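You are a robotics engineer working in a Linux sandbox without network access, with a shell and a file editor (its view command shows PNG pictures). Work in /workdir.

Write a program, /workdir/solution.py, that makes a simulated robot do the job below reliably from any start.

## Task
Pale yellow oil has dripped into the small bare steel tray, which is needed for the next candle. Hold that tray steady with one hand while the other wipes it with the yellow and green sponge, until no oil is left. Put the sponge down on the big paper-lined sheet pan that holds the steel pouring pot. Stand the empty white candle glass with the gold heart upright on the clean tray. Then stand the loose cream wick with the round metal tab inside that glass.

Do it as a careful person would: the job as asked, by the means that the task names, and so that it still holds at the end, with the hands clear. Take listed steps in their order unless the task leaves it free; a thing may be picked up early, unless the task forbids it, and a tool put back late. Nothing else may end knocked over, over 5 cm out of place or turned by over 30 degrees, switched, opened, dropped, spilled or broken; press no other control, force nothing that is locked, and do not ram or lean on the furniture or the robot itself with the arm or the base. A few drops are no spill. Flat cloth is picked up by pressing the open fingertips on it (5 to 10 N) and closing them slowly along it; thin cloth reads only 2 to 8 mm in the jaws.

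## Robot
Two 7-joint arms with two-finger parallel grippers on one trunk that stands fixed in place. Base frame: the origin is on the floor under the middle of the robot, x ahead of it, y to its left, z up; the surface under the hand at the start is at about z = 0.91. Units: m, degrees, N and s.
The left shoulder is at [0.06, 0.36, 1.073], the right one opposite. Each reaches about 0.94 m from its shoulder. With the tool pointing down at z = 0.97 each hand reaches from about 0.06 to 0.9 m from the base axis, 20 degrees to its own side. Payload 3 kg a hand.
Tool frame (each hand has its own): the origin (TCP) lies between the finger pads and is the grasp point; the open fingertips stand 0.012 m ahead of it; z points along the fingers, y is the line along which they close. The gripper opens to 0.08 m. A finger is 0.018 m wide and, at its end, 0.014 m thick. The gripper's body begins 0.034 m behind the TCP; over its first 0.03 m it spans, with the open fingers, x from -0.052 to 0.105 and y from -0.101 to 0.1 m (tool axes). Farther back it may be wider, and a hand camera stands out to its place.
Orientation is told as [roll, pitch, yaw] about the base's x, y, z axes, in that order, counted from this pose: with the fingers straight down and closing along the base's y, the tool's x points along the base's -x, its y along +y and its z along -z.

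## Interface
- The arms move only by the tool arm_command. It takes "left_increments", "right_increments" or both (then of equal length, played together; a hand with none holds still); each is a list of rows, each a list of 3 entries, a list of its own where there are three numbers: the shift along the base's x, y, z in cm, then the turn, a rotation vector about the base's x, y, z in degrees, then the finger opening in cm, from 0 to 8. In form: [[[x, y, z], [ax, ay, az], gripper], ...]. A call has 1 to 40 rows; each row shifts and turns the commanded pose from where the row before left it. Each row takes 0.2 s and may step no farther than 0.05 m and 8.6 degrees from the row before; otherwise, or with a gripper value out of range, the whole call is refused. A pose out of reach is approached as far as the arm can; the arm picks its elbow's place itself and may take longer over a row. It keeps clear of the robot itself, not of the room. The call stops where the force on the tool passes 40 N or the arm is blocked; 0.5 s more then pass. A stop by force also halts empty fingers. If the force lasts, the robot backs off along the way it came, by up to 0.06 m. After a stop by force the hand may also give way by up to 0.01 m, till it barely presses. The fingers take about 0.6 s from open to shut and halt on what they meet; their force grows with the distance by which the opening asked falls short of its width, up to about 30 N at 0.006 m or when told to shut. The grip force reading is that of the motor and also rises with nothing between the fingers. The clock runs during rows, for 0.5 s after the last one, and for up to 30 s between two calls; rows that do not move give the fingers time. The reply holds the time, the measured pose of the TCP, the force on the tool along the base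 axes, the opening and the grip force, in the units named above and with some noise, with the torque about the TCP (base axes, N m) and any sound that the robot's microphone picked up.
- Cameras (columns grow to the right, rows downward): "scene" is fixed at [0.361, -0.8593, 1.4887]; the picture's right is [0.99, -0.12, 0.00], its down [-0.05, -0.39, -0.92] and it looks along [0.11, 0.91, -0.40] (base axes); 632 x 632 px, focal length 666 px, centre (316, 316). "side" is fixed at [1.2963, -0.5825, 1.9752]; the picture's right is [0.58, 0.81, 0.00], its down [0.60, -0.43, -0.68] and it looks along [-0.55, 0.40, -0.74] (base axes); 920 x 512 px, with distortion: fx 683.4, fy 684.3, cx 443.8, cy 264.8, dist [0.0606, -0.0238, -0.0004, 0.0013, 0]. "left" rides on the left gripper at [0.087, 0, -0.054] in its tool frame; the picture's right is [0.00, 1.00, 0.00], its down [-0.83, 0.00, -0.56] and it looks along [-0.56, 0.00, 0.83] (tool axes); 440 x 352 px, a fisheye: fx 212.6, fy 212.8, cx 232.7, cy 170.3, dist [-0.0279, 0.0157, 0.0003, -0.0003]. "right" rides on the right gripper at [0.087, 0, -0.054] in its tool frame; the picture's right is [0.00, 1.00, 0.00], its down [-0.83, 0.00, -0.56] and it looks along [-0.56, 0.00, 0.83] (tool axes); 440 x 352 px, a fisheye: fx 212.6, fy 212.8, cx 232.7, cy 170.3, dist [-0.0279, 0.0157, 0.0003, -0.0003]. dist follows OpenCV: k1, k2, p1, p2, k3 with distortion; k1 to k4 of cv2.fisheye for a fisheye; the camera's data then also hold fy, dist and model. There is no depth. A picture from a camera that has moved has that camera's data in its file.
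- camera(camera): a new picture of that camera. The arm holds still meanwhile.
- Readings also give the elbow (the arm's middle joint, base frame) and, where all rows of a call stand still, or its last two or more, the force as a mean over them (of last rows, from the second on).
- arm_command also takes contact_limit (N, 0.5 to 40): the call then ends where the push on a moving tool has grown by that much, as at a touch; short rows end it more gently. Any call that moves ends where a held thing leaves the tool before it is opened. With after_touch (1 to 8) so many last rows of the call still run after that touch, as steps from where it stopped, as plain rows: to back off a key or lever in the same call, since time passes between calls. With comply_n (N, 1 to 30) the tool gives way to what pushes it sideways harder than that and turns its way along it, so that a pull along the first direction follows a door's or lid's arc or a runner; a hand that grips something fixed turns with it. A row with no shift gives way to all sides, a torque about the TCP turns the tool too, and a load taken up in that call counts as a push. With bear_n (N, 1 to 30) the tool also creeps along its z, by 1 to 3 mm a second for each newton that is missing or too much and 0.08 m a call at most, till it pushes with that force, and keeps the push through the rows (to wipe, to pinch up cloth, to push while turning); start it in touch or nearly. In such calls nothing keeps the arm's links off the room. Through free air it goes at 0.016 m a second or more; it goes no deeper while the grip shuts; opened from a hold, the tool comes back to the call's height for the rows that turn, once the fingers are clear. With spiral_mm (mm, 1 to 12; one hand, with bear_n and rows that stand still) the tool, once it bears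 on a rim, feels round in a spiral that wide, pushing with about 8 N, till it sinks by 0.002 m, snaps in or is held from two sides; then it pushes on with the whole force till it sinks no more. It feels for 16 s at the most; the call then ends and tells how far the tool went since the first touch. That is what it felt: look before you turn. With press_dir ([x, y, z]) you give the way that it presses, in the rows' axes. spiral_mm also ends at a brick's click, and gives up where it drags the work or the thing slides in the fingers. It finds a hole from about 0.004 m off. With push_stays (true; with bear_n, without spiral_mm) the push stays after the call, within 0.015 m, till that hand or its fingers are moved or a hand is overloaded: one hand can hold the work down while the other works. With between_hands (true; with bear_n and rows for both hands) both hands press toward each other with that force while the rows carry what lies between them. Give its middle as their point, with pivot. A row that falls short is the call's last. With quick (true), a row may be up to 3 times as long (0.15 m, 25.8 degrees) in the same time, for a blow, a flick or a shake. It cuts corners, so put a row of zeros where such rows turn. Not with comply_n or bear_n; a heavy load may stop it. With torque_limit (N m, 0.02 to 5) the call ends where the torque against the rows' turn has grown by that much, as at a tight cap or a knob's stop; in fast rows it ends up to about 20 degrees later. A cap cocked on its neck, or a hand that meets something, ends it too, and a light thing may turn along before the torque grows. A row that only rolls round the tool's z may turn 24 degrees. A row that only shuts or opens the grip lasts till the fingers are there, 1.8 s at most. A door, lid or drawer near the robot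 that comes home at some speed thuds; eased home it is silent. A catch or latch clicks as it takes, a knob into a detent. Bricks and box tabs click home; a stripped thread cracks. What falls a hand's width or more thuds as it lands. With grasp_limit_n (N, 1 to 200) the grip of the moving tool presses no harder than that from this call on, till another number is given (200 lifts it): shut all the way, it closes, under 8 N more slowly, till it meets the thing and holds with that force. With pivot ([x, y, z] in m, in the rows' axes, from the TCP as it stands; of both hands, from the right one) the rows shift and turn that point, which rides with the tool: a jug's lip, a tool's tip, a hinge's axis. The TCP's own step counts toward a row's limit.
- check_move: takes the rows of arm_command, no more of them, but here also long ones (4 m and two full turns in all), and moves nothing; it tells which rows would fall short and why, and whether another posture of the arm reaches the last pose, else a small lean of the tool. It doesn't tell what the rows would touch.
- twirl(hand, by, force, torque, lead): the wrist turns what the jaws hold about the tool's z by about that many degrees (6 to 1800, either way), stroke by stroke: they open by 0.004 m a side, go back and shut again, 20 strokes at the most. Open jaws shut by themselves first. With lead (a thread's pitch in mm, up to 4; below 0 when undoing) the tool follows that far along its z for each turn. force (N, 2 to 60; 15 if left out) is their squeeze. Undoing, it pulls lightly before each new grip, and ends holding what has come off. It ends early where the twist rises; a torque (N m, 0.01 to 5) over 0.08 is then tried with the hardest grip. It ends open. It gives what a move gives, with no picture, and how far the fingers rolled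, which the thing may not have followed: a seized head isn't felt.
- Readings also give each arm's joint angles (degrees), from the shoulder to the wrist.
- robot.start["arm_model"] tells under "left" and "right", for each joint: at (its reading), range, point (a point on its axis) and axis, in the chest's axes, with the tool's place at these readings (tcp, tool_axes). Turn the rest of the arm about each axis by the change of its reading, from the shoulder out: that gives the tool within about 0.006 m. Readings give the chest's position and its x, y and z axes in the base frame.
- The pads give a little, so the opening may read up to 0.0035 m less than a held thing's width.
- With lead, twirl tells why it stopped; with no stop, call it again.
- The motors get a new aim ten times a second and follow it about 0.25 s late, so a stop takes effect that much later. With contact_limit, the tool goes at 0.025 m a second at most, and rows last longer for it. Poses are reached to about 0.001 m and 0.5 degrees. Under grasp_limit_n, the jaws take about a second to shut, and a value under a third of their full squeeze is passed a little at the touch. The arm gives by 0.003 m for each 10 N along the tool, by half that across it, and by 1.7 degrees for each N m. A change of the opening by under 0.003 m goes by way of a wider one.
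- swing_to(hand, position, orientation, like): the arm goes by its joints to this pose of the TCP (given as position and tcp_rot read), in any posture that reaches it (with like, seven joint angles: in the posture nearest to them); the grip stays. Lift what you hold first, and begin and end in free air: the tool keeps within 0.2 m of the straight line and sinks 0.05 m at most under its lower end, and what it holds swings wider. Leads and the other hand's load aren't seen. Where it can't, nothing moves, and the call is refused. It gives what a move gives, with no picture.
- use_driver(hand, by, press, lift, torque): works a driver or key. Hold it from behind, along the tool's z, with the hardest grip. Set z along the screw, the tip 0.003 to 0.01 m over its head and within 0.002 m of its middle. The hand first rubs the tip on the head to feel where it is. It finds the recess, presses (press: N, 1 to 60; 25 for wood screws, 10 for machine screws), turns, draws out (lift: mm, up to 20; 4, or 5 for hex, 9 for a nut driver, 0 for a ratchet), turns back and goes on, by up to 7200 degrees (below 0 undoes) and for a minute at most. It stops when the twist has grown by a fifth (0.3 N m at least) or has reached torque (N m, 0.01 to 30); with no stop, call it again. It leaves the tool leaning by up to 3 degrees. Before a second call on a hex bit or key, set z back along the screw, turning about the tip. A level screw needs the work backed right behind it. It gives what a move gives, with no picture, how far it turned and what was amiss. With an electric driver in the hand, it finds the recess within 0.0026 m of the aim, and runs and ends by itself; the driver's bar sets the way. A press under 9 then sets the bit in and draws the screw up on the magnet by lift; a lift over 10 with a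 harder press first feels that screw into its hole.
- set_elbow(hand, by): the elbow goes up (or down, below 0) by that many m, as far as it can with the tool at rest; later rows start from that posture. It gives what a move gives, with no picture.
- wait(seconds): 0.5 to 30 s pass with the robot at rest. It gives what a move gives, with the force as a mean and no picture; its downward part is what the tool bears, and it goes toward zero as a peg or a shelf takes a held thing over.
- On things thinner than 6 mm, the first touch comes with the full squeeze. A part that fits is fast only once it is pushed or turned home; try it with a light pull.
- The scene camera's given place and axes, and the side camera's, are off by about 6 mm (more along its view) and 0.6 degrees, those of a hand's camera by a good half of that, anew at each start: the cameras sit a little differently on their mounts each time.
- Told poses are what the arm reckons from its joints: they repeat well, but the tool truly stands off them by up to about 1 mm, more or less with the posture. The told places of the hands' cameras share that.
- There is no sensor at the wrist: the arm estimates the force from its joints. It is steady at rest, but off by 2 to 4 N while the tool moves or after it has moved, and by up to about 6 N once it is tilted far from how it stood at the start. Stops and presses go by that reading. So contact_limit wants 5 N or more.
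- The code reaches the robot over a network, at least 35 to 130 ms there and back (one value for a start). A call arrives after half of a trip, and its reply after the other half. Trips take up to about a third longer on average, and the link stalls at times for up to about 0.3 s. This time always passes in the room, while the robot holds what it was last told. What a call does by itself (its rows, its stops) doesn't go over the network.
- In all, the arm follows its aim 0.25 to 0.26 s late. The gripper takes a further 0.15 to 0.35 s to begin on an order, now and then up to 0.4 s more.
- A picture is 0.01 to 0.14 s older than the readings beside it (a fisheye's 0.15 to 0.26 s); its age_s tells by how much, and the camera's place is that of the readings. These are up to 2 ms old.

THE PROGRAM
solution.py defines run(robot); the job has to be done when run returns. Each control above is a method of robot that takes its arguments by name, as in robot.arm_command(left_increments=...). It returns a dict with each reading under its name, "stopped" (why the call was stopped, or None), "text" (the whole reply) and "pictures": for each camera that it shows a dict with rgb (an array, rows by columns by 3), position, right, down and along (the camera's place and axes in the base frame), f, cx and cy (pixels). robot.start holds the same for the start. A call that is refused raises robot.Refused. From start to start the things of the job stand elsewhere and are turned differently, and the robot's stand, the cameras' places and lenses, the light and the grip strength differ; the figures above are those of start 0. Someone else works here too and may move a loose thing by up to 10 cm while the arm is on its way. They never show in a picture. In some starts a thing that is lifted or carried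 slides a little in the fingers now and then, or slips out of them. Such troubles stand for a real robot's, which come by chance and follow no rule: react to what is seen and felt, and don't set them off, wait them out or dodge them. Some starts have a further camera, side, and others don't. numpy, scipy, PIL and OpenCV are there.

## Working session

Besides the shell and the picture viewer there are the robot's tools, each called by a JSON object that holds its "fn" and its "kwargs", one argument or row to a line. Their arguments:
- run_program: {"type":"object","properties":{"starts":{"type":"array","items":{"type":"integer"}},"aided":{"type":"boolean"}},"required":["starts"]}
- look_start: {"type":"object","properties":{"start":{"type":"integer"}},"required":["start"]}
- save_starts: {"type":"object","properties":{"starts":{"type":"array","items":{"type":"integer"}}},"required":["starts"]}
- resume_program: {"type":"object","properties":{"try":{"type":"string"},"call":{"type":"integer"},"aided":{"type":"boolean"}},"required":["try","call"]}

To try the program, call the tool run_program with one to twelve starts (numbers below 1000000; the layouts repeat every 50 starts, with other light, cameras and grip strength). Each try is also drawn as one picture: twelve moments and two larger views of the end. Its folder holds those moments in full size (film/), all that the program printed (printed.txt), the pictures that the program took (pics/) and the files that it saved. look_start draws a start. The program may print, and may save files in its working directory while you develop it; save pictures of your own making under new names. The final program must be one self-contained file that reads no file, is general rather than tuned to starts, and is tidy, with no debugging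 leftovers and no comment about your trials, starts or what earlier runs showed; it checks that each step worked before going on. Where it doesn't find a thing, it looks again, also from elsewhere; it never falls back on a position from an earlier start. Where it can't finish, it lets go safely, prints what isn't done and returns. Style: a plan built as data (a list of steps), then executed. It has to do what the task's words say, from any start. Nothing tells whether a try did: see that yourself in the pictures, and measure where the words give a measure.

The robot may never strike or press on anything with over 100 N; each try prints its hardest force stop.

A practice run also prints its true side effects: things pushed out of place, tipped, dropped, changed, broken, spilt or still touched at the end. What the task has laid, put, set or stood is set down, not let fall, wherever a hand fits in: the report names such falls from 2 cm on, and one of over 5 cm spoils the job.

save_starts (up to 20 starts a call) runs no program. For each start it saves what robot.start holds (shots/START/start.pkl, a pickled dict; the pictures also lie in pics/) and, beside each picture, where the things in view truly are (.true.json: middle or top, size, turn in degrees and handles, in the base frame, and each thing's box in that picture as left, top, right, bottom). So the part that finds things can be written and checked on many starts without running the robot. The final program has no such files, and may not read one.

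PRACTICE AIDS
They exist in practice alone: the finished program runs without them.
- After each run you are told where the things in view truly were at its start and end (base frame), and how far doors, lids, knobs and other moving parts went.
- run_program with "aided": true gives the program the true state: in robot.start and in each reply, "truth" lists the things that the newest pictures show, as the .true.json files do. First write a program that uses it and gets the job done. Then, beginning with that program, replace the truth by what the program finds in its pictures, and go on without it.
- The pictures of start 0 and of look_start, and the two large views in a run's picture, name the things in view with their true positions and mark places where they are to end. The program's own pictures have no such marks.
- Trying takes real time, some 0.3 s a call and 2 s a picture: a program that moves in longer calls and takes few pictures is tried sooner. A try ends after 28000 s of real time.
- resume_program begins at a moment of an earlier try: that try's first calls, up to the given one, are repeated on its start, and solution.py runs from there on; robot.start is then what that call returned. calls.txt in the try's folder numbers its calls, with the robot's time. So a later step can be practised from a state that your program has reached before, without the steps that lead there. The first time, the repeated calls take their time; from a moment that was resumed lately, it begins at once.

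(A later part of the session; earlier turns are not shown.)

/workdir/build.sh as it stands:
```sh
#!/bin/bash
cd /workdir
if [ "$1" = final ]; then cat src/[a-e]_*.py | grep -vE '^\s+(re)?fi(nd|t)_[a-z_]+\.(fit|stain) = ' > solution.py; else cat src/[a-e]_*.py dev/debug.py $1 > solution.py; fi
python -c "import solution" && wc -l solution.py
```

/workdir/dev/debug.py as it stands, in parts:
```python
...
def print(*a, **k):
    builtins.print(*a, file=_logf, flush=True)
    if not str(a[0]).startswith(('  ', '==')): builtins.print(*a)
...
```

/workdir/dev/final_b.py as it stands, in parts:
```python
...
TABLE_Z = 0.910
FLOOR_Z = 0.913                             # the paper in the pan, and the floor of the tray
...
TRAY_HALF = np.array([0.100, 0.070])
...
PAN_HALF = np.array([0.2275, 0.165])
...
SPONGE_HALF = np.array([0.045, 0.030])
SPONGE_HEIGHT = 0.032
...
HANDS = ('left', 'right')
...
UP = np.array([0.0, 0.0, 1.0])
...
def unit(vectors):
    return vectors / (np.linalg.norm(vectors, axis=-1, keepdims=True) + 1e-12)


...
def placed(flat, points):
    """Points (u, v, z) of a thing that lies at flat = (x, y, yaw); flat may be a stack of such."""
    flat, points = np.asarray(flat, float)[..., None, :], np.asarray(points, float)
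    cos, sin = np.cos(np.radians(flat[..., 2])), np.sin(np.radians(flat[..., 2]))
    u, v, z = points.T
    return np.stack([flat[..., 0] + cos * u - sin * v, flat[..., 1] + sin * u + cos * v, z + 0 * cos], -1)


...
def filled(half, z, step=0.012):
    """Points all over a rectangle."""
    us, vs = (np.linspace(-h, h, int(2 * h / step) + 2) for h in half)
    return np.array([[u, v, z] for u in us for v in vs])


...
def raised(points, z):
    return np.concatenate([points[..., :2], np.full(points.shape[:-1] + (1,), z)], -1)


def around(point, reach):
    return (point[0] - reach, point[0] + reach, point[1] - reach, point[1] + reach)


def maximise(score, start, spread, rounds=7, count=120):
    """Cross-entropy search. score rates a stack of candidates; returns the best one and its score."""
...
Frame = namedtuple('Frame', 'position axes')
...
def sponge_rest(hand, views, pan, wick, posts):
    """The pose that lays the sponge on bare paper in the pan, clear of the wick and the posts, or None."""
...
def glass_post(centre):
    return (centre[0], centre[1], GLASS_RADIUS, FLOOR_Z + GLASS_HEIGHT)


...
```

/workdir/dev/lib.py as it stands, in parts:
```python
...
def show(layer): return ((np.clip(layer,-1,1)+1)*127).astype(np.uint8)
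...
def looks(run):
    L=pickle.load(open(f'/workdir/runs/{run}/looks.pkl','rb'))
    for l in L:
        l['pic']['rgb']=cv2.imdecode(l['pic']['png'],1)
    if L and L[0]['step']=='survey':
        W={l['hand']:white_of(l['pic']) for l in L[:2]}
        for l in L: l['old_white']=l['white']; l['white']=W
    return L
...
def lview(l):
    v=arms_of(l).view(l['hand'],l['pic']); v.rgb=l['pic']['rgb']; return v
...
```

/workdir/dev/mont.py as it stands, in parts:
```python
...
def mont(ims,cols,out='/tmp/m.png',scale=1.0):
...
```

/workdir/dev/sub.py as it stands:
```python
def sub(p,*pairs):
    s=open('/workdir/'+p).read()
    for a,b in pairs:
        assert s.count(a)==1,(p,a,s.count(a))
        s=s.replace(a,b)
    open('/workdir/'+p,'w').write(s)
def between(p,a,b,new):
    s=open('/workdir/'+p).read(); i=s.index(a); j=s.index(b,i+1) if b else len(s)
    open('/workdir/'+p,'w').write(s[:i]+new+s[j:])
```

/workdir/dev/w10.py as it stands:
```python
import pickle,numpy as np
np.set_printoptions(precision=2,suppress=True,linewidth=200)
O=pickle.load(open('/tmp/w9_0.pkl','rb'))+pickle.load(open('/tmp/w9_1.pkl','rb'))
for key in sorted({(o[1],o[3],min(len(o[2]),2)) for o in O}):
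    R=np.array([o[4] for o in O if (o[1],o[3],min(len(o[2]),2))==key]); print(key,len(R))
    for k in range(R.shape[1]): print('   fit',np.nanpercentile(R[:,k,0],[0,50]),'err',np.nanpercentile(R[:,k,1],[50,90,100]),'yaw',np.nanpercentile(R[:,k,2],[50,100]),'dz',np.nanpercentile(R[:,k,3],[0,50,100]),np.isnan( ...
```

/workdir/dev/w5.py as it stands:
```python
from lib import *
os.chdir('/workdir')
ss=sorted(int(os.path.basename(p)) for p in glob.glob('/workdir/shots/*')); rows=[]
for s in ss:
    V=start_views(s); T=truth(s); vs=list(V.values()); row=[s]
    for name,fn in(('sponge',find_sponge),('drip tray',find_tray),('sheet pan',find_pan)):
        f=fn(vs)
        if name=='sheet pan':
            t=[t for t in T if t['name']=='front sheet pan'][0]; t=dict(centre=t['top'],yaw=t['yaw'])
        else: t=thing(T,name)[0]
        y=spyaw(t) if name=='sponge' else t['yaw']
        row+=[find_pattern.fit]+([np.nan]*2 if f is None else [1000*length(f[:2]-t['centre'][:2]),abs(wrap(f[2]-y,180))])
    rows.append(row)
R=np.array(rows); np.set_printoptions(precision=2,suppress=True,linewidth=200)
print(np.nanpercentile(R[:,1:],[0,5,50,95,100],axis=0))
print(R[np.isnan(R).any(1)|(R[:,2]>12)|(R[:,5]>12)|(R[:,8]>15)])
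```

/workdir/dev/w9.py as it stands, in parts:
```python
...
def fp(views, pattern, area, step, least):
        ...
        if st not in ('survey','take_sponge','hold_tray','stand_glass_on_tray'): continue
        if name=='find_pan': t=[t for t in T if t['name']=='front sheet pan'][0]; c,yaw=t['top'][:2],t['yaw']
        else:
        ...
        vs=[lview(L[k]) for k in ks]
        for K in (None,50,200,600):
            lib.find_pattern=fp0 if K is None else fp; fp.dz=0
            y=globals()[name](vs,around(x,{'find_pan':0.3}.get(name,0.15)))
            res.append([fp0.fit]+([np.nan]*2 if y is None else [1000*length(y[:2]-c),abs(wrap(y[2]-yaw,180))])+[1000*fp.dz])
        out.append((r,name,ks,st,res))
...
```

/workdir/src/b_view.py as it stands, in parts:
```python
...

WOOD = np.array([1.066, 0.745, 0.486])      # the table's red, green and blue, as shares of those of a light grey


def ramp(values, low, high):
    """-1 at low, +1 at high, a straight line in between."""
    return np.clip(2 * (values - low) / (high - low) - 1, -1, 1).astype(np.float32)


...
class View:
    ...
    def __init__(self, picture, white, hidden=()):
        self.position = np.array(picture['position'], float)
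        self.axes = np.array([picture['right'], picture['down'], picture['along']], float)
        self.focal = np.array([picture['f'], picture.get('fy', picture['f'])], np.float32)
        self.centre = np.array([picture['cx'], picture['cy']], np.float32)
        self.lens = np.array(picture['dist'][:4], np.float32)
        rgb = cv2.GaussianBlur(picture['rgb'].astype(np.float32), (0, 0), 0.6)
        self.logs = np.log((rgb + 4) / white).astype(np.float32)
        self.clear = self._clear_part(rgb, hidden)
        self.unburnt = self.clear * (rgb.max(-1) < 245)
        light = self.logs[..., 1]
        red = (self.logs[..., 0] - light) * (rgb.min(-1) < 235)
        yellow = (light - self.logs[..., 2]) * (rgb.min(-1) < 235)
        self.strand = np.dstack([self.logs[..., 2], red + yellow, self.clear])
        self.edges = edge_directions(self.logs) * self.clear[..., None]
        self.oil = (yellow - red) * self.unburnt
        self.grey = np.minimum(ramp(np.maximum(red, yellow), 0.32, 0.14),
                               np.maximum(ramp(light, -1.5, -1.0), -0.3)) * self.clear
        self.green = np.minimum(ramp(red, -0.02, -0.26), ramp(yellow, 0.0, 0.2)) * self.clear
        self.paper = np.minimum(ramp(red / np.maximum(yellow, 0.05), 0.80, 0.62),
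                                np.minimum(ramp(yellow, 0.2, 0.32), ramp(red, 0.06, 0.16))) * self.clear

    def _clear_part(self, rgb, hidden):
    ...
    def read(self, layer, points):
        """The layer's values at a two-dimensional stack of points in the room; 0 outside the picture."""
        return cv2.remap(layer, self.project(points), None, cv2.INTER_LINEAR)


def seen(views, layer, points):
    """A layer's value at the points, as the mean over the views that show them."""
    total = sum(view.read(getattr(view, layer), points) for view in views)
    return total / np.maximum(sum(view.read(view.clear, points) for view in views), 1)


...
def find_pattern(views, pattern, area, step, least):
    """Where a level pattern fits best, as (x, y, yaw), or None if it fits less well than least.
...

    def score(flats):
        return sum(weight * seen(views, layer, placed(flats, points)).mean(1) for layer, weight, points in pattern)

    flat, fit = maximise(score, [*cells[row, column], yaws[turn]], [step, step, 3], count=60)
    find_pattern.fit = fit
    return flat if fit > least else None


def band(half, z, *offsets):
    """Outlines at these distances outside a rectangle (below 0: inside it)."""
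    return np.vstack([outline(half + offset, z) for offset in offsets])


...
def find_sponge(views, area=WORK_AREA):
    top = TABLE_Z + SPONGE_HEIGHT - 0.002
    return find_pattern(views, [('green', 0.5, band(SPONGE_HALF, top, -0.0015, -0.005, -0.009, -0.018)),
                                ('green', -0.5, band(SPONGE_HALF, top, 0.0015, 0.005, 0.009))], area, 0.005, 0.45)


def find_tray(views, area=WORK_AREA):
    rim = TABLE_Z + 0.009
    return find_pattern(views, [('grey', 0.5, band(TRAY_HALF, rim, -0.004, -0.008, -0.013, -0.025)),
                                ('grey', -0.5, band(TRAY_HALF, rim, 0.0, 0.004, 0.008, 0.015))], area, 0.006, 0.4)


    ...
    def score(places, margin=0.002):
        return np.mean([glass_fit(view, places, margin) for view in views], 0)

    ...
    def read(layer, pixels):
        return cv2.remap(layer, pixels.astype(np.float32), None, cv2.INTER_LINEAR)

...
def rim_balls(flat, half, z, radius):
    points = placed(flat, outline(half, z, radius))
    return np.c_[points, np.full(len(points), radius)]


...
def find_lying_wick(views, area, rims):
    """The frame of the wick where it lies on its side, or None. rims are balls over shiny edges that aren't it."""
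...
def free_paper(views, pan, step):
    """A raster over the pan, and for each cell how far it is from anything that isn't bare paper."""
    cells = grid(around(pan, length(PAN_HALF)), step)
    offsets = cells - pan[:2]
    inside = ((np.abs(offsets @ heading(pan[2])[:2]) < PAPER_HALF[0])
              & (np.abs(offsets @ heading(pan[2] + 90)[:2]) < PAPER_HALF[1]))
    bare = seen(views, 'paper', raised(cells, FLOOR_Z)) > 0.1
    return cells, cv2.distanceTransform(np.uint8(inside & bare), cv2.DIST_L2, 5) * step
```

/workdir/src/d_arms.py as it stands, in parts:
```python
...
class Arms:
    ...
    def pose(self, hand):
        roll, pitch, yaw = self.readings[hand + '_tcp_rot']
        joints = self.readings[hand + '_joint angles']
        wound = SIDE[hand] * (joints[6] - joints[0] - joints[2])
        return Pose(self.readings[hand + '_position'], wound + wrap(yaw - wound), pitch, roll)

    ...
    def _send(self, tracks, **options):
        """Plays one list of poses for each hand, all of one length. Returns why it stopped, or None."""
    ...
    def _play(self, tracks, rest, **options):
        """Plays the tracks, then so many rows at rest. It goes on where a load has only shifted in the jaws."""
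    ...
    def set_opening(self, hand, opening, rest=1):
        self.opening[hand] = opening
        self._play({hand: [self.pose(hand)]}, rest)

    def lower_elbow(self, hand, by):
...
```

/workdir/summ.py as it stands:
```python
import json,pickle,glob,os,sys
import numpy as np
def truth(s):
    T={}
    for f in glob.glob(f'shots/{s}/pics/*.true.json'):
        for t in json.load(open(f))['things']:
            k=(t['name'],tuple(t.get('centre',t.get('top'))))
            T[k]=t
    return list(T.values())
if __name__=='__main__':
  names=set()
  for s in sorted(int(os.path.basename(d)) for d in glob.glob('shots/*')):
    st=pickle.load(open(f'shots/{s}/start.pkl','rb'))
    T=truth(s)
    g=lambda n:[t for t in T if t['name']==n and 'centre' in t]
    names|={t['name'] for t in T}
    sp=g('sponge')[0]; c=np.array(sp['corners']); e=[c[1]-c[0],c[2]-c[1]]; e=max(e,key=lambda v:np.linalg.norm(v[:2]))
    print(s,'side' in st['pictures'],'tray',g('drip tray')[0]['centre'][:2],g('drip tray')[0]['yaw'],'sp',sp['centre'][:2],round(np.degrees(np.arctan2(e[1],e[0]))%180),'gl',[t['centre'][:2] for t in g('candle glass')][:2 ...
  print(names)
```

```bash
cd /workdir/dev; python - <<'E'
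s=open('w9.py').read()
s=s.replace("for K in (None,50,200,600):","for K,grow in ((None,0),(None,.002),(None,.0035),(400,.002),(400,.0035),(2000,.002),(2000,.0035)):\n            lib.TRAY_HALF=np.array([.1,.07])+grow; lib.SPONGE_HALF=np.array([.045,.03])+0.6*grow")
s=s.replace("+[1000*fp.dz])","+[1000*fp.dz, np.nan if y is None else 1000*(y[:2]-c)@unit(c-vs[0].position[:2])])").replace("        if name=='find_pan': t=","        if name=='find_pan': continue\n        if name=='find_pan': t=")
open('w9.py','w').write(s)
s=open('w10.py').read().replace(",np.isnan(R[:,k,1]).sum())",",'away',np.nanpercentile(R[:,k,4],[0,50,100]))")
open('w10.py','w').write(s)
E
export OMP_NUM_THREADS=1; time (python w9.py 0 & python w9.py 1; wait); python w10.py
```

```text
('find_sponge', 'survey', 2) 44
   fit [0.52 0.79] err [ 4.43 12.49 15.06] yaw [ 0.53 13.22] dz [0. 0. 0.] away [-14.93  -2.69   7.8 ]
   fit [0.59 0.79] err [ 4.75 11.7  14.92] yaw [0.57 4.89] dz [0. 0. 0.] away [-14.59  -2.4    7.38]
   fit [0.56 0.77] err [ 4.56 11.01 13.99] yaw [0.83 6.45] dz [0. 0. 0.] away [-13.54  -2.55   7.47]
   fit [0.75 0.83] err [3.27 6.19 7.56] yaw [0.4  1.54] dz [-10.89  -2.1    7.07] away [-6.49 -0.46  7.54]
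   fit [0.74 0.82] err [3.07 6.37 7.38] yaw [0.42 3.19] dz [-11.06  -3.46   6.55] away [-6.12 -0.37  7.1 ]
   fit [0.65 0.81] err [ 3.84  7.17 13.11] yaw [0.33 1.74] dz [-7.15 -1.48  4.02] away [-12.83  -1.3    5.34]
   fit [0.66 0.79] err [3.53 6.62 8.67] yaw [0.58 5.36] dz [-7.37 -1.87  4.01] away [-8.37 -0.93  6.63]
('find_sponge', 'take_sponge', 1) 54
   fit [0.62 0.85] err [4.14 7.06 9.15] yaw [0.38 2.48] dz [0. 0. 0.] away [-7.75 -2.19  7.09]
   fit [0.68 0.95] err [3.89 6.55 9.26] yaw [0.32 3.13] dz [0. 0. 0.] away [-7.82 -0.81  7.98]
   fit [0.78 0.97] err [ 4.31  6.68 10.06] yaw [0.41 2.48] dz [0. 0. 0.] away [-9.68 -0.71  6.17]
   fit [0.88 0.99] err [3.98 6.85 9.76] yaw [0.33 2.59] dz [-4.4   2.01 10.24] away [-7.99 -2.15  3.48]
   fit [0.88 0.99] err [3.57 5.68 8.78] yaw [0.36 1.45] dz [-7.2  -0.62  7.94] away [-6.58 -0.52  5.46]
   fit [0.81 0.98] err [3.43 6.73 8.13] yaw [0.43 1.62] dz [-2.92  1.23  7.05] away [-6.78 -1.96  3.7 ]
   fit [0.87 0.99] err [3.54 6.05 8.24] yaw [0.38 1.54] dz [-5.45 -0.41  6.67] away [-6.13 -0.8   5.5 ]
('find_tray', 'hold_tray', 1) 44
   fit [0.58 0.76] err [ 4.98  8.67 11.78] yaw [0.35 3.19] dz [0. 0. 0.] away [-6.1   2.24 11.09]
   fit [0.62 0.82] err [ 4.5   7.24 10.04] yaw [0.27 1.14] dz [0. 0. 0.] away [-5.42  2.22  9.9 ]
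   fit [0.56 0.83] err [3.93 6.06 9.21] yaw [0.18 1.36] dz [0. 0. 0.] away [-5.81  2.26  9.01]
   fit [0.73 0.87] err [4.46 6.46 9.49] yaw [0.26 1.14] dz [-7.53  1.85  8.11] away [-6.8   1.15  9.32]
   fit [0.72 0.86] err [ 4.25  8.18 12.03] yaw [0.23 0.99] dz [-9.84 -1.24  4.83] away [-4.42  3.32 12.03]
   fit [0.68 0.85] err [3.44 5.87 9.52] yaw [0.25 1.17] dz [-6.34  1.49  4.45] away [-6.27  1.4   9.36]
   fit [0.69 0.85] err [ 4.09  7.03 10.9 ] yaw [0.23 1.08] dz [-6.15 -0.97  3.88] away [-4.52  2.82 10.9 ]
('find_tray', 'hold_tray', 2) 44
   fit [0.58 0.76] err [3.51 6.86 8.24] yaw [0.34 2.06] dz [0. 0. 0.] away [-7.57 -0.79  6.27]
   fit [0.66 0.82] err [3.87 5.82 8.49] yaw [0.34 1.4 ] dz [0. 0. 0.] away [-5.65  0.82  8.34]
   fit [0.61 0.84] err [3.99 6.5  9.39] yaw [0.29 0.97] dz [0. 0. 0.] away [-5.45  2.05  9.13]
   fit [0.77 0.88] err [4.14 6.41 9.02] yaw [0.25 1.  ] dz [-7.25  2.21  9.87] away [-8.75  0.14  9.01]
   fit [0.76 0.87] err [ 4.34  7.86 11.48] yaw [0.21 0.91] dz [-9.64 -0.55  7.53] away [-6.    2.55 11.35]
   fit [0.75 0.87] err [3.71 6.4  8.67] yaw [0.25 1.  ] dz [-5.67  1.72  7.98] away [-6.96  0.39  8.51]
   fit [0.74 0.86] err [ 3.89  7.44 11.34] yaw [0.27 0.96] dz [-8.   -0.51  5.79] away [-5.15  2.51 11.22]
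('find_tray', 'stand_glass_on_tray', 1) 43
   fit [0.57 0.71] err [ 7.09 13.45 16.82] yaw [0.3  1.12] dz [0. 0. 0.] away [-16.29  -7.07   4.88]
   fit [0.6  0.75] err [ 5.72 11.46 15.04] yaw [0.26 1.32] dz [0. 0. 0.] away [-14.51  -4.8    7.1 ]
   fit [0.57 0.73] err [ 4.82 10.75 13.43] yaw [0.36 1.37] dz [0. 0. 0.] away [-12.97  -3.37   8.87]
   fit [0.6  0.75] err [ 5.08 10.43 15.  ] yaw [0.24 1.21] dz [-5.59  0.19  5.92] away [-14.83  -4.76   6.85]
   fit [0.6  0.74] err [ 3.25  7.58 11.48] yaw [0.26 1.39] dz [-6.38 -2.54  3.53] away [-9.46  0.04 10.94]
   fit [0.6  0.75] err [ 5.46 10.5  14.49] yaw [0.23 1.3 ] dz [-2.09  0.01  2.39] away [-14.28  -4.72   5.29]
   fit [0.58 0.73] err [ 4.02  8.66 12.02] yaw [0.28 1.23] dz [-2.62 -1.11  1.25] away [-11.69  -1.92   8.15]
('find_tray', 'survey', 1) 46
   fit [0.67 0.82] err [4.06 7.41 8.46] yaw [0.18 1.07] dz [0. 0. 0.] away [-8.36 -1.94  4.78]
   fit [0.77 0.91] err [3.44 6.02 8.31] yaw [0.15 0.99] dz [0. 0. 0.] away [-6.03 -0.44  6.71]
   fit [0.74 0.91] err [3.77 6.01 8.16] yaw [0.22 0.91] dz [0. 0. 0.] away [-5.45  0.78  7.26]
   fit [0.89 0.93] err [3.78 6.41 8.18] yaw [0.15 0.83] dz [-6.37  2.38 12.25] away [-7.35 -0.69  5.68]
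   fit [0.88 0.93] err [4.   6.1  8.57] yaw [0.16 0.85] dz [-10.51  -1.98   7.6 ] away [-5.16  1.4   7.86]
   fit [0.81 0.92] err [3.67 6.05 8.38] yaw [0.17 1.04] dz [-3.69  1.38  4.04] away [-6.72 -0.67  5.99]
   fit [0.78 0.92] err [3.39 6.08 8.36] yaw [0.17 0.97] dz [-5.5  -1.18  3.13] away [-5.33  1.15  7.19]
('find_tray', 'survey', 2) 44
   fit [0.43 0.74] err [ 4.2   6.73 11.87] yaw [0.29 2.42] dz [0. 0. 0.] away [-5.26  0.69 10.17]
   fit [0.45 0.78] err [ 3.54  6.57 12.18] yaw [0.31 1.24] dz [0. 0. 0.] away [-3.91  0.21 10.16]
   fit [0.46 0.78] err [ 3.44  5.57 11.28] yaw [0.33 1.77] dz [0. 0. 0.] away [-4.84  0.81  8.93]
   fit [0.46 0.81] err [ 3.43  6.64 12.38] yaw [0.32 1.03] dz [-5.41  0.24 11.93] away [-4.22  0.44  9.61]
   fit [0.48 0.81] err [ 3.05  6.02 12.19] yaw [0.22 1.08] dz [-7.5  -0.08  9.95] away [-5.25  0.41  8.66]
   fit [0.45 0.79] err [ 3.35  6.52 12.08] yaw [0.26 1.13] dz [-3.32  0.22  3.69] away [-4.08  0.38  9.66]
   fit [0.47 0.8 ] err [ 3.12  5.71 11.86] yaw [0.28 1.85] dz [-4.06 -0.09  2.52] away [-5.19  0.56  8.73]
real	1m41.252s
user	3m16.829s
sys	0m2.327s
```

```bash
cd /workdir/dev; python - <<'E'
from sub import sub
sub('src/b_view.py',('''    def score(flats):
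        return sum(weight * seen(views, layer, placed(flats, points)).mean(1) for layer, weight, points in pattern)

    flat, fit = maximise(score, [*cells[row, column], yaws[turn]], [step, step, 3], count=60)
    find_pattern.fit = fit
    return flat if fit > least else None
''','''    def score(flats):
        heights = flats[:, 3]       # the height allows for the camera's mount
        return sum(weight * seen(views, layer, placed(flats, points) + heights[:, None, None] * UP).mean(1)
                   for layer, weight, points in pattern) - 800 * heights ** 2

    flat, fit = maximise(score, [*cells[row, column], yaws[turn], 0], [step, step, 3, 0.006], 8, 80)
    find_pattern.fit = fit
    return flat[:3] if fit > least else None
'''),('''    top = TABLE_Z + SPONGE_HEIGHT - 0.002
    return find_pattern(views, [('green', 0.5, band(SPONGE_HALF, top, -0.0015, -0.005, -0.009, -0.018)),
                                ('green', -0.5, band(SPONGE_HALF, top, 0.0015, 0.005, 0.009))], area, 0.005, 0.45)
''','''    half, top = SPONGE_HALF + BLUR, TABLE_Z + SPONGE_HEIGHT - 0.002
    return find_pattern(views, [('green', 0.5, band(half, top, -0.0015, -0.005, -0.009, -0.018)),
                                ('green', -0.5, band(half, top, 0.0015, 0.005, 0.009))], area, 0.005, 0.48)
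'''),('''    rim = TABLE_Z + 0.009
    return find_pattern(views, [('grey', 0.5, band(TRAY_HALF, rim, -0.004, -0.008, -0.013, -0.025)),
                                ('grey', -0.5, band(TRAY_HALF, rim, 0.0, 0.004, 0.008, 0.015))], area, 0.006, 0.4)
''','''    half, rim = TRAY_HALF + BLUR, TABLE_Z + 0.009
    return find_pattern(views, [('grey', 0.5, band(half, rim, -0.0035, -0.0075, -0.0125, -0.025)),
                                ('grey', -0.5, band(half, rim, 0.0005, 0.0045, 0.0085, 0.015))], area, 0.006, 0.42)
'''),('''of a light grey

''','''of a light grey
BLUR = 0.002                                # a patch of colour looks so much larger on each side than it is

'''))
sub('src/d_arms.py',('''        self.opening[hand] = opening
        self._play({hand: [self.pose(hand)]}, rest)
''','''        """A stop halts the jaws on their way, so the order is then given again."""
        self.opening[hand] = opening
        for _ in range(3):
            if not self._send({hand: [self.pose(hand)] * (rest + 1)}):
                break
'''))
E
python w5.py
cat > w11.py <<'E'
from lib import *
import re,ast
os.chdir('/workdir')
runs={}
for f in sorted(glob.glob('/workdir/runs/*/looks.pkl')):
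    r=f.split('/')[-2]
    if not os.path.exists(f'/workdir/runs/{r}/log.txt'): continue
    t=open(f'/workdir/runs/{r}/log.txt').read()
    if t.startswith('== survey') and '== check_sponge' in t or r.startswith('055'): runs[r.split('start')[1]]=r
ims=[]
for s,r in runs.items():
    L=looks(r); l=[l for l in L if l['step']=='put_sponge_on_pan']
    J=(l or L[-1:])[0]['job']; pan=J['pan']; v=lview(L[3])
    cells,room=free_paper([v],pan,0.003)
    w=L[4]['job']['wick']; w=None if w is None else Frame(*w)
    rest=[sponge_rest(h,[v],pan,w,[glass_post(L[4]['job']['glass'])]) for h in HANDS]
    fr=[]
    for k in l:
        if k['load'][k['hand']]=='sponge':
            u=lview(k); p=u.read(u.paper,placed(k['job']['sponge'],filled(SPONGE_HALF-0.004,FLOOR_Z,0.003))[None]); fr.append((round(float((p<-.5).mean()),3),round(float((p<0.1).mean()),2)))
    print(s,'%.3f %.3f'%(room.max(),(room>0).sum()*9e-6),[x is not None for x in rest],fr,end=' | ')
    ims.append(show(seen([v],'paper',raised(cells,FLOOR_Z)))[30:-30,10:-10])
mont(ims,9,scale=1.1)
E
python w11.py
```

```text
[[ 0.16  0.4   0.    0.35  0.13  0.01  0.41  0.07  0.02]
 [ 0.37  0.82  0.06  0.51  0.55  0.04  0.51  1.05  0.06]
 [ 0.82  3.25  0.46  0.81  3.13  0.29  0.62  3.84  0.37]
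 [ 0.93  7.47  1.29  0.88  6.42  1.01  0.66  7.93  0.84]
 [ 0.97 12.2   3.36  0.9  12.29  1.3   0.68 10.45  1.48]]
[[  4.     0.72   5.58   0.32   0.35    nan    nan   0.61   1.73   0.25]
 [ 16.     0.16    nan    nan   0.67   2.43   0.68   0.66   1.32   0.62]
 [ 22.     0.44    nan    nan   0.85   1.88   0.55   0.63   0.84   0.47]
 [ 27.     0.34    nan    nan   0.46   4.15   0.53   0.59   3.57   0.45]
 [100.     0.49  12.2    1.34   0.6    7.32   1.3    0.57   5.62   0.17]
 [103.     0.8    8.02   0.86   0.73  12.29   1.11   0.61   8.16   0.05]
 [124.     0.31    nan    nan   0.69   5.01   0.26   0.6    7.45   0.27]
 [126.     0.25    nan    nan   0.52   2.43   0.49   0.62   3.54   0.02]
 [127.     0.42    nan    nan   0.75   1.06   0.11   0.63   4.97   0.64]
 [133.     0.37    nan    nan   0.54   1.99   0.76   0.65   1.09   0.53]
 [152.     0.41    nan    nan   0.71   5.68   0.55   0.52   3.7    0.02]
 [166.     0.37    nan    nan   0.74   2.23   0.47   0.62   3.04   0.25]]
1 0.058 0.071 [True, True] [(0.0, 0.0)] | 10 0.057 0.070 [True, True] [(0.0, 0.0)] | 11 0.063 0.074 [True, True] [(0.0, 0.0)] | 12 0.060 0.074 [True, True] [(0.0, 0.0)] | 13 0.058 0.070 [True, True] [(0.0, 0.0)] | 14 0.059 0.069 [True, True] [(0.0, 0.0)] | 15 0.062 0.074 [True, True] [(0.0, 0.0)] | 16 0.057 0.071 [True, True] [(0.0, 0.0)] | 17 0.059 0.071 [True, True] [(0.0, 0.0)] | 18 0.059 0.073 [True, True] [(0.0, 0.0)] | 19 0.058 0.071 [True, True] [(0.0, 0.0)] | 21 0.059 0.072 [True, True] [(0.0, 0.0)] | 22 0.059 0.071 [True, True] [(0.0, 0.0)] | 23 0.057 0.068 [True, True] [(0.0, 0.0)] | 25 0.057 0.071 [True, True] [(0.0, 0.0)] | 26 0.051 0.068 [True, True] [(0.0, 0.0)] | 27 0.059 0.069 [True, True] [(0.0, 0.0)] | 28 0.059 0.073 [True, True] [(0.0, 0.0)] | 20 0.060 0.072 [True, True] [(0.0, 0.0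)] | 24 0.056 0.070 [True, True] [(0.0, 0.03)] | 0 0.057 0.069 [True, True] [(0.0, 0.0)] | 2 0.057 0.069 [True, True] [(0.0, 0.0)] | 3 0.057 0.069 [True, True] [(0.0, 0.0)] | 7 0.059 0.073 [True, True] [(0.0, 0.0)] | 70 0.057 0.069 [True, True] [(0.0, 0.0)] | 74 0.057 0.072 [True, True] [(0.0, 0.02)] | 29 0.059 0.071 [True, True] [(0.0, 0.0)] | 5 0.059 0.071 [True, True] [(0.0, 0.0)] | 58 0.057 0.070 [True, True] [(0.0, 0.0)] | 51 0.057 0.072 [True, True] [(0.0, 0.0)] | 54 0.057 0.071 [True, True] [(0.0, 0.0)] | 61 0.060 0.074 [True, True] [(0.0, 0.0)] | 62 0.058 0.071 [True, True] [(0.0, 0.0)] | 66 0.058 0.071 [True, True] [(0.0, 0.0)] | 30 0.057 0.070 [True, True] [(0.0, 0.0)] | 34 0.057 0.067 [True, True] [(0.0, 0.0)] | 103 0.057 0.071 [True, True] [(0.0, 0.0)] | 108 0.056 0.069 [True, True] [(0.0, 0.0)] | 116 0.057 0.067 [True, True] [] | 121 0.058 0.073 [True, True] [(0.0, 0.0)] | 125 0.057 0.071 [True, True] [(0.0, 0.0)] | 134 0.057 0.071 [True, True] [(0.0, 0.0), (0.0, 0.0)] | 80 0.059 0.069 [True, True] [(0.0, 0.0)] | 84 0.059 0.070 [True, True] [(0.0, 0.0)] | 
```

View /tmp/m.png

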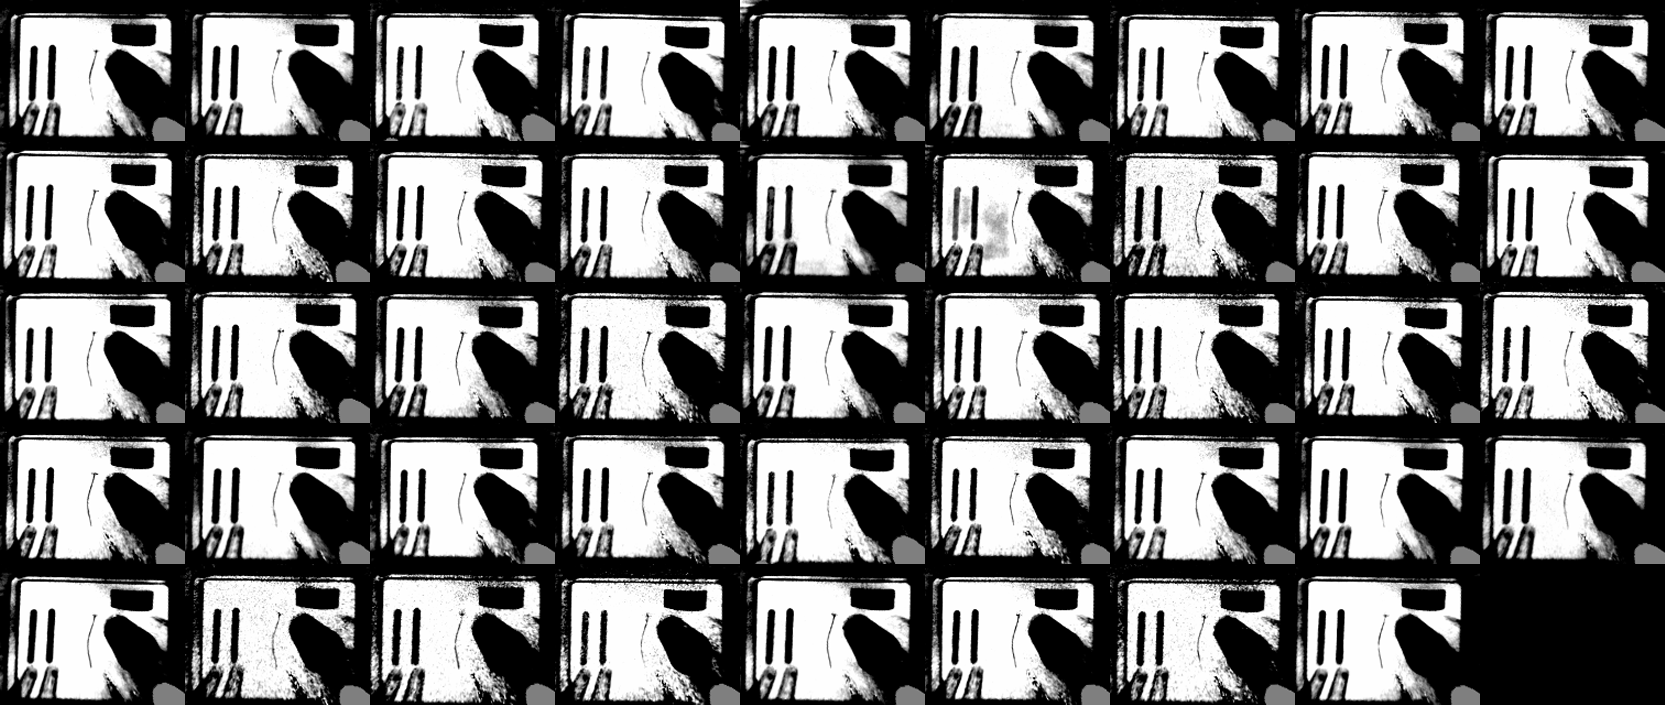

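```bash
cd /workdir/dev; cat > w12.py <<'E'
from lib import *
ims=[]
for r in ('021_start26','021_start25'):
    L=looks(r); v=lview(L[3]); pan=L[4]['job']['pan']
    pts=placed(pan,[[u,0,FLOOR_Z] for u in np.linspace(-0.12,0.18,16)])[None]
    lg=v.read(v.logs,pts)[0]; print(v.read(v.rgb,pts)[0].T); print(np.round([lg[:,0]-lg[:,1],lg[:,1]-lg[:,2],v.read(v.paper,pts)[0]],2))
    ims+=[v.rgb[...,::-1],show(v.paper)]
mont(ims,4)
E
python w12.py
```

```text
[[228 207 213 213 210 196 191 173 191 184 191 116 123 134 170 177]
 [188 162 167 166 163 155 150 137 174 169 183 112 123 131 134 137]
 [147 105 110 111 107 100  96  88 154 157 175 106 121 129  92  93]]
[[ 0.19  0.24  0.23  0.24  0.24  0.23  0.24  0.23  0.09  0.08  0.04  0.03
  -0.    0.02  0.22  0.24]
 [ 0.21  0.39  0.38  0.37  0.38  0.38  0.4   0.4   0.09  0.05  0.02  0.02
  -0.01 -0.01  0.32  0.35]
 [-1.    1.    0.98  0.69  0.73  1.    1.    1.   -1.   -1.   -1.   -1.
  -1.   -1.    0.22  0.19]]
[[254 255 255 255 253 255 246 233 248 238 224 159 162 181 254 231]
 [245 214 222 224 219 211 197 186 222 224 213 155 159 181 244 185]
 [199 143 149 149 147 140 131 123 195 205 199 148 158 178 223 127]]
[[ 0.05  0.18  0.15  0.14  0.15  0.19  0.22  0.23  0.12  0.07  0.06  0.03
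   0.02  0.01  0.06  0.23]
 [ 0.2   0.39  0.38  0.39  0.38  0.4   0.4   0.39  0.12  0.08  0.05  0.04
   0.    0.01  0.09  0.35]
 [-1.    1.    0.71  0.61  0.81  1.    1.    1.   -1.   -1.   -1.   -1.
  -1.   -1.   -1.    0.63]]
```

View /tmp/m.png

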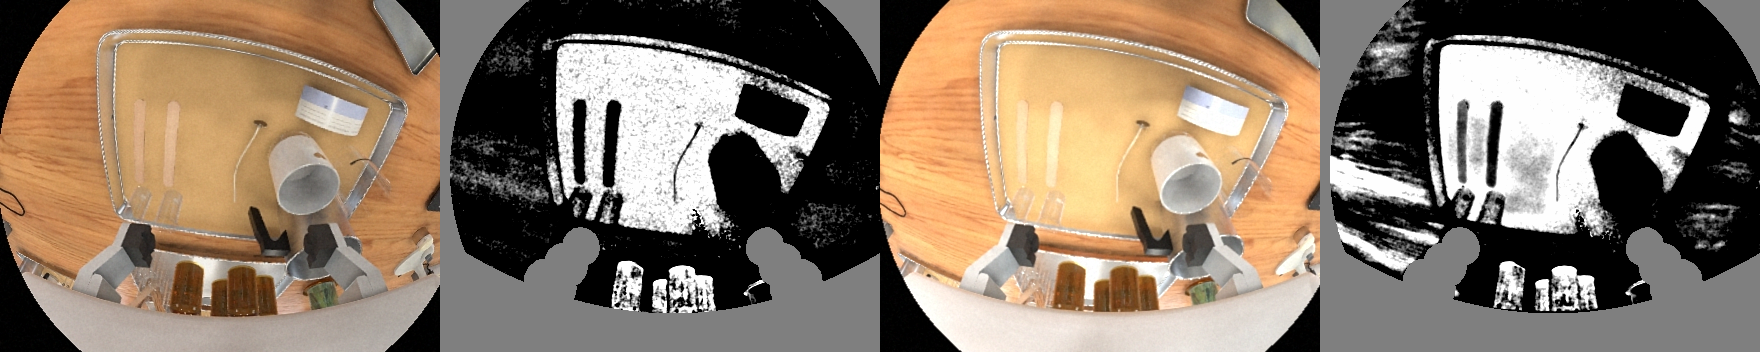

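```bash
cd /workdir/dev; python - <<'E'
from sub import sub
sub('src/b_view.py',('''        self.paper = np.minimum(ramp(red / np.maximum(yellow, 0.05), 0.80, 0.62),
                                np.minimum(ramp(yellow, 0.2, 0.32), ramp(red, 0.06, 0.16))) * self.clear
''','''        reddish = np.maximum(ramp(red, 0.06, 0.16), ramp(rgb[..., 0], 240, 250))        # in bright light the red clips
        self.paper = np.minimum(ramp(red / np.maximum(yellow, 0.05), 0.80, 0.62),
                                np.minimum(ramp(yellow, 0.2, 0.32), reddish)) * self.clear
'''),('''    bare = seen(views, 'paper', raised(cells, FLOOR_Z)) > 0.1
    return cells, cv2.distanceTransform(np.uint8(inside & bare), cv2.DIST_L2, 5) * step
''','''    _, labels = cv2.connectedComponents(np.uint8(~inside | (seen(views, 'paper', raised(cells, FLOOR_Z)) < 0.1)))
    bare = (labels == 0) | (np.bincount(labels.ravel())[labels] < 5)        # specks are the picture's grain
    return cells, cv2.distanceTransform(np.uint8(bare), cv2.DIST_L2, 5) * step
'''))
E
python w11.py | tr '|' '\n' | awk '{print $2}' | sort | uniq -c | tr '\n' ' '
cat > w13.py <<'E'
from lib import *
import re,ast
runs={}
for f in sorted(glob.glob('/workdir/runs/*/looks.pkl')):
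    r=f.split('/')[-2]
    if not os.path.exists(f'/workdir/runs/{r}/log.txt'): continue
    t=open(f'/workdir/runs/{r}/log.txt').read()
    if t.startswith('== survey') and '== check_sponge' in t or r.startswith('055'): runs[r.split('start')[1]]=r
for s,r in list(runs.items())[int(sys.argv[1])::2]:
    L=looks(r); o=[]
    for l in [L[3]]+[l for l in L if l['step']=='take_wick'][:1]:
        J=L[4]['job']; 
        for old in (1,0):
            v=lview(dict(l,white=l['old_white']) if old else l)
            rims=np.vstack([rim_balls(J['pan'], PAN_HALF - 0.011, TABLE_Z + 0.017, 0.02),rim_balls(J['tray'], TRAY_HALF - 0.004, TABLE_Z + 0.008, 0.008)])
            find_lying_wick([v],around(J['pan'],0.26),rims); o.append(find_lying_wick.fit[0])
    print(s,*o,end=' | ')
E
export OMP_NUM_THREADS=1; (python w13.py 0 >/tmp/a & python w13.py 1 > /tmp/b; wait); cat /tmp/a /tmp/b; cd ..; ./build.sh
```

```text
      1        1 0.056      14 0.057       4 0.058       7 0.059       3 0.060       1 0.062       2 0.063       1 0.065       1 0.072       2 0.075       2 0.077       5 0.078       1 0.079 1 0.68 0.68 0.85 0.85 | 11 0.73 0.73 0.83 0.83 | 13 0.76 0.76 0.83 0.83 | 15 0.7 0.7 0.86 0.86 | 17 0.87 0.87 0.85 0.85 | 19 0.73 0.73 0.81 0.81 | 22 0.73 0.73 0.89 0.89 | 25 0.84 0.84 0.88 0.88 | 27 0.84 0.84 0.87 0.87 | 20 0.74 0.74 0.82 0.82 | 0 0.85 0.85 0.85 0.85 | 3 0.81 0.81 0.82 0.82 | 70 0.73 0.73 0.85 0.85 | 29 0.7 0.7 0.81 0.81 | 58 0.7 0.7 0.82 0.82 | 54 0.82 0.82 0.86 0.86 | 62 0.87 0.87 0.84 0.84 | 30 0.77 0.77 0.87 0.87 | 103 0.82 0.82 0.82 0.82 | 116 0.73 0.73 | 125 0.84 0.84 0.84 0.84 | 80 0.76 0.76 0.83 0.83 | 10 0.73 0.73 0.84 0.84 | 12 0.77 0.77 0.85 0.85 | 14 0.79 0.79 0.87 0.87 | 16 0.81 0.81 0.89 0.89 | 18 0.83 0.83 0.86 0.86 | 21 0.82 0.82 0.86 0.86 | 23 0.8 0.8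 0.87 0.87 | 26 0.91 0.91 0.89 0.89 | 28 0.83 0.83 0.88 0.88 | 24 0.82 0.82 0.85 0.85 | 2 0.81 0.81 0.83 0.83 | 7 0.8 0.8 0.84 0.84 | 74 0.74 0.74 0.82 0.82 | 5 0.85 0.85 0.88 0.88 | 51 0.7 0.7 0.74 0.74 | 61 0.71 0.71 0.84 0.84 | 66 0.81 0.81 0.79 0.79 | 34 0.73 0.73 0.82 0.82 | 108 0.75 0.75 0.86 0.86 | 121 0.69 0.69 0.89 0.89 | 134 0.85 0.85 | 84 0.76 0.76 0.82 0.82 | 1534 solution.py
```

```bash
cd /workdir/dev; sed -i 's/np.bincount(labels.ravel())\[labels\] < 5)/np.bincount(labels.ravel())[labels] < 3)/' ../src/b_view.py; python w11.py | tr '|' '\n' | awk '{print $2}' | sort | uniq -c | tr '\n' ' '; cd ..; ./build.sh
```

```text
      1        2 0.056      18 0.057       5 0.058      12 0.059       1 0.060       1 0.062       1 0.063       1 0.072       2 0.078       1 0.079 1534 solution.py
```

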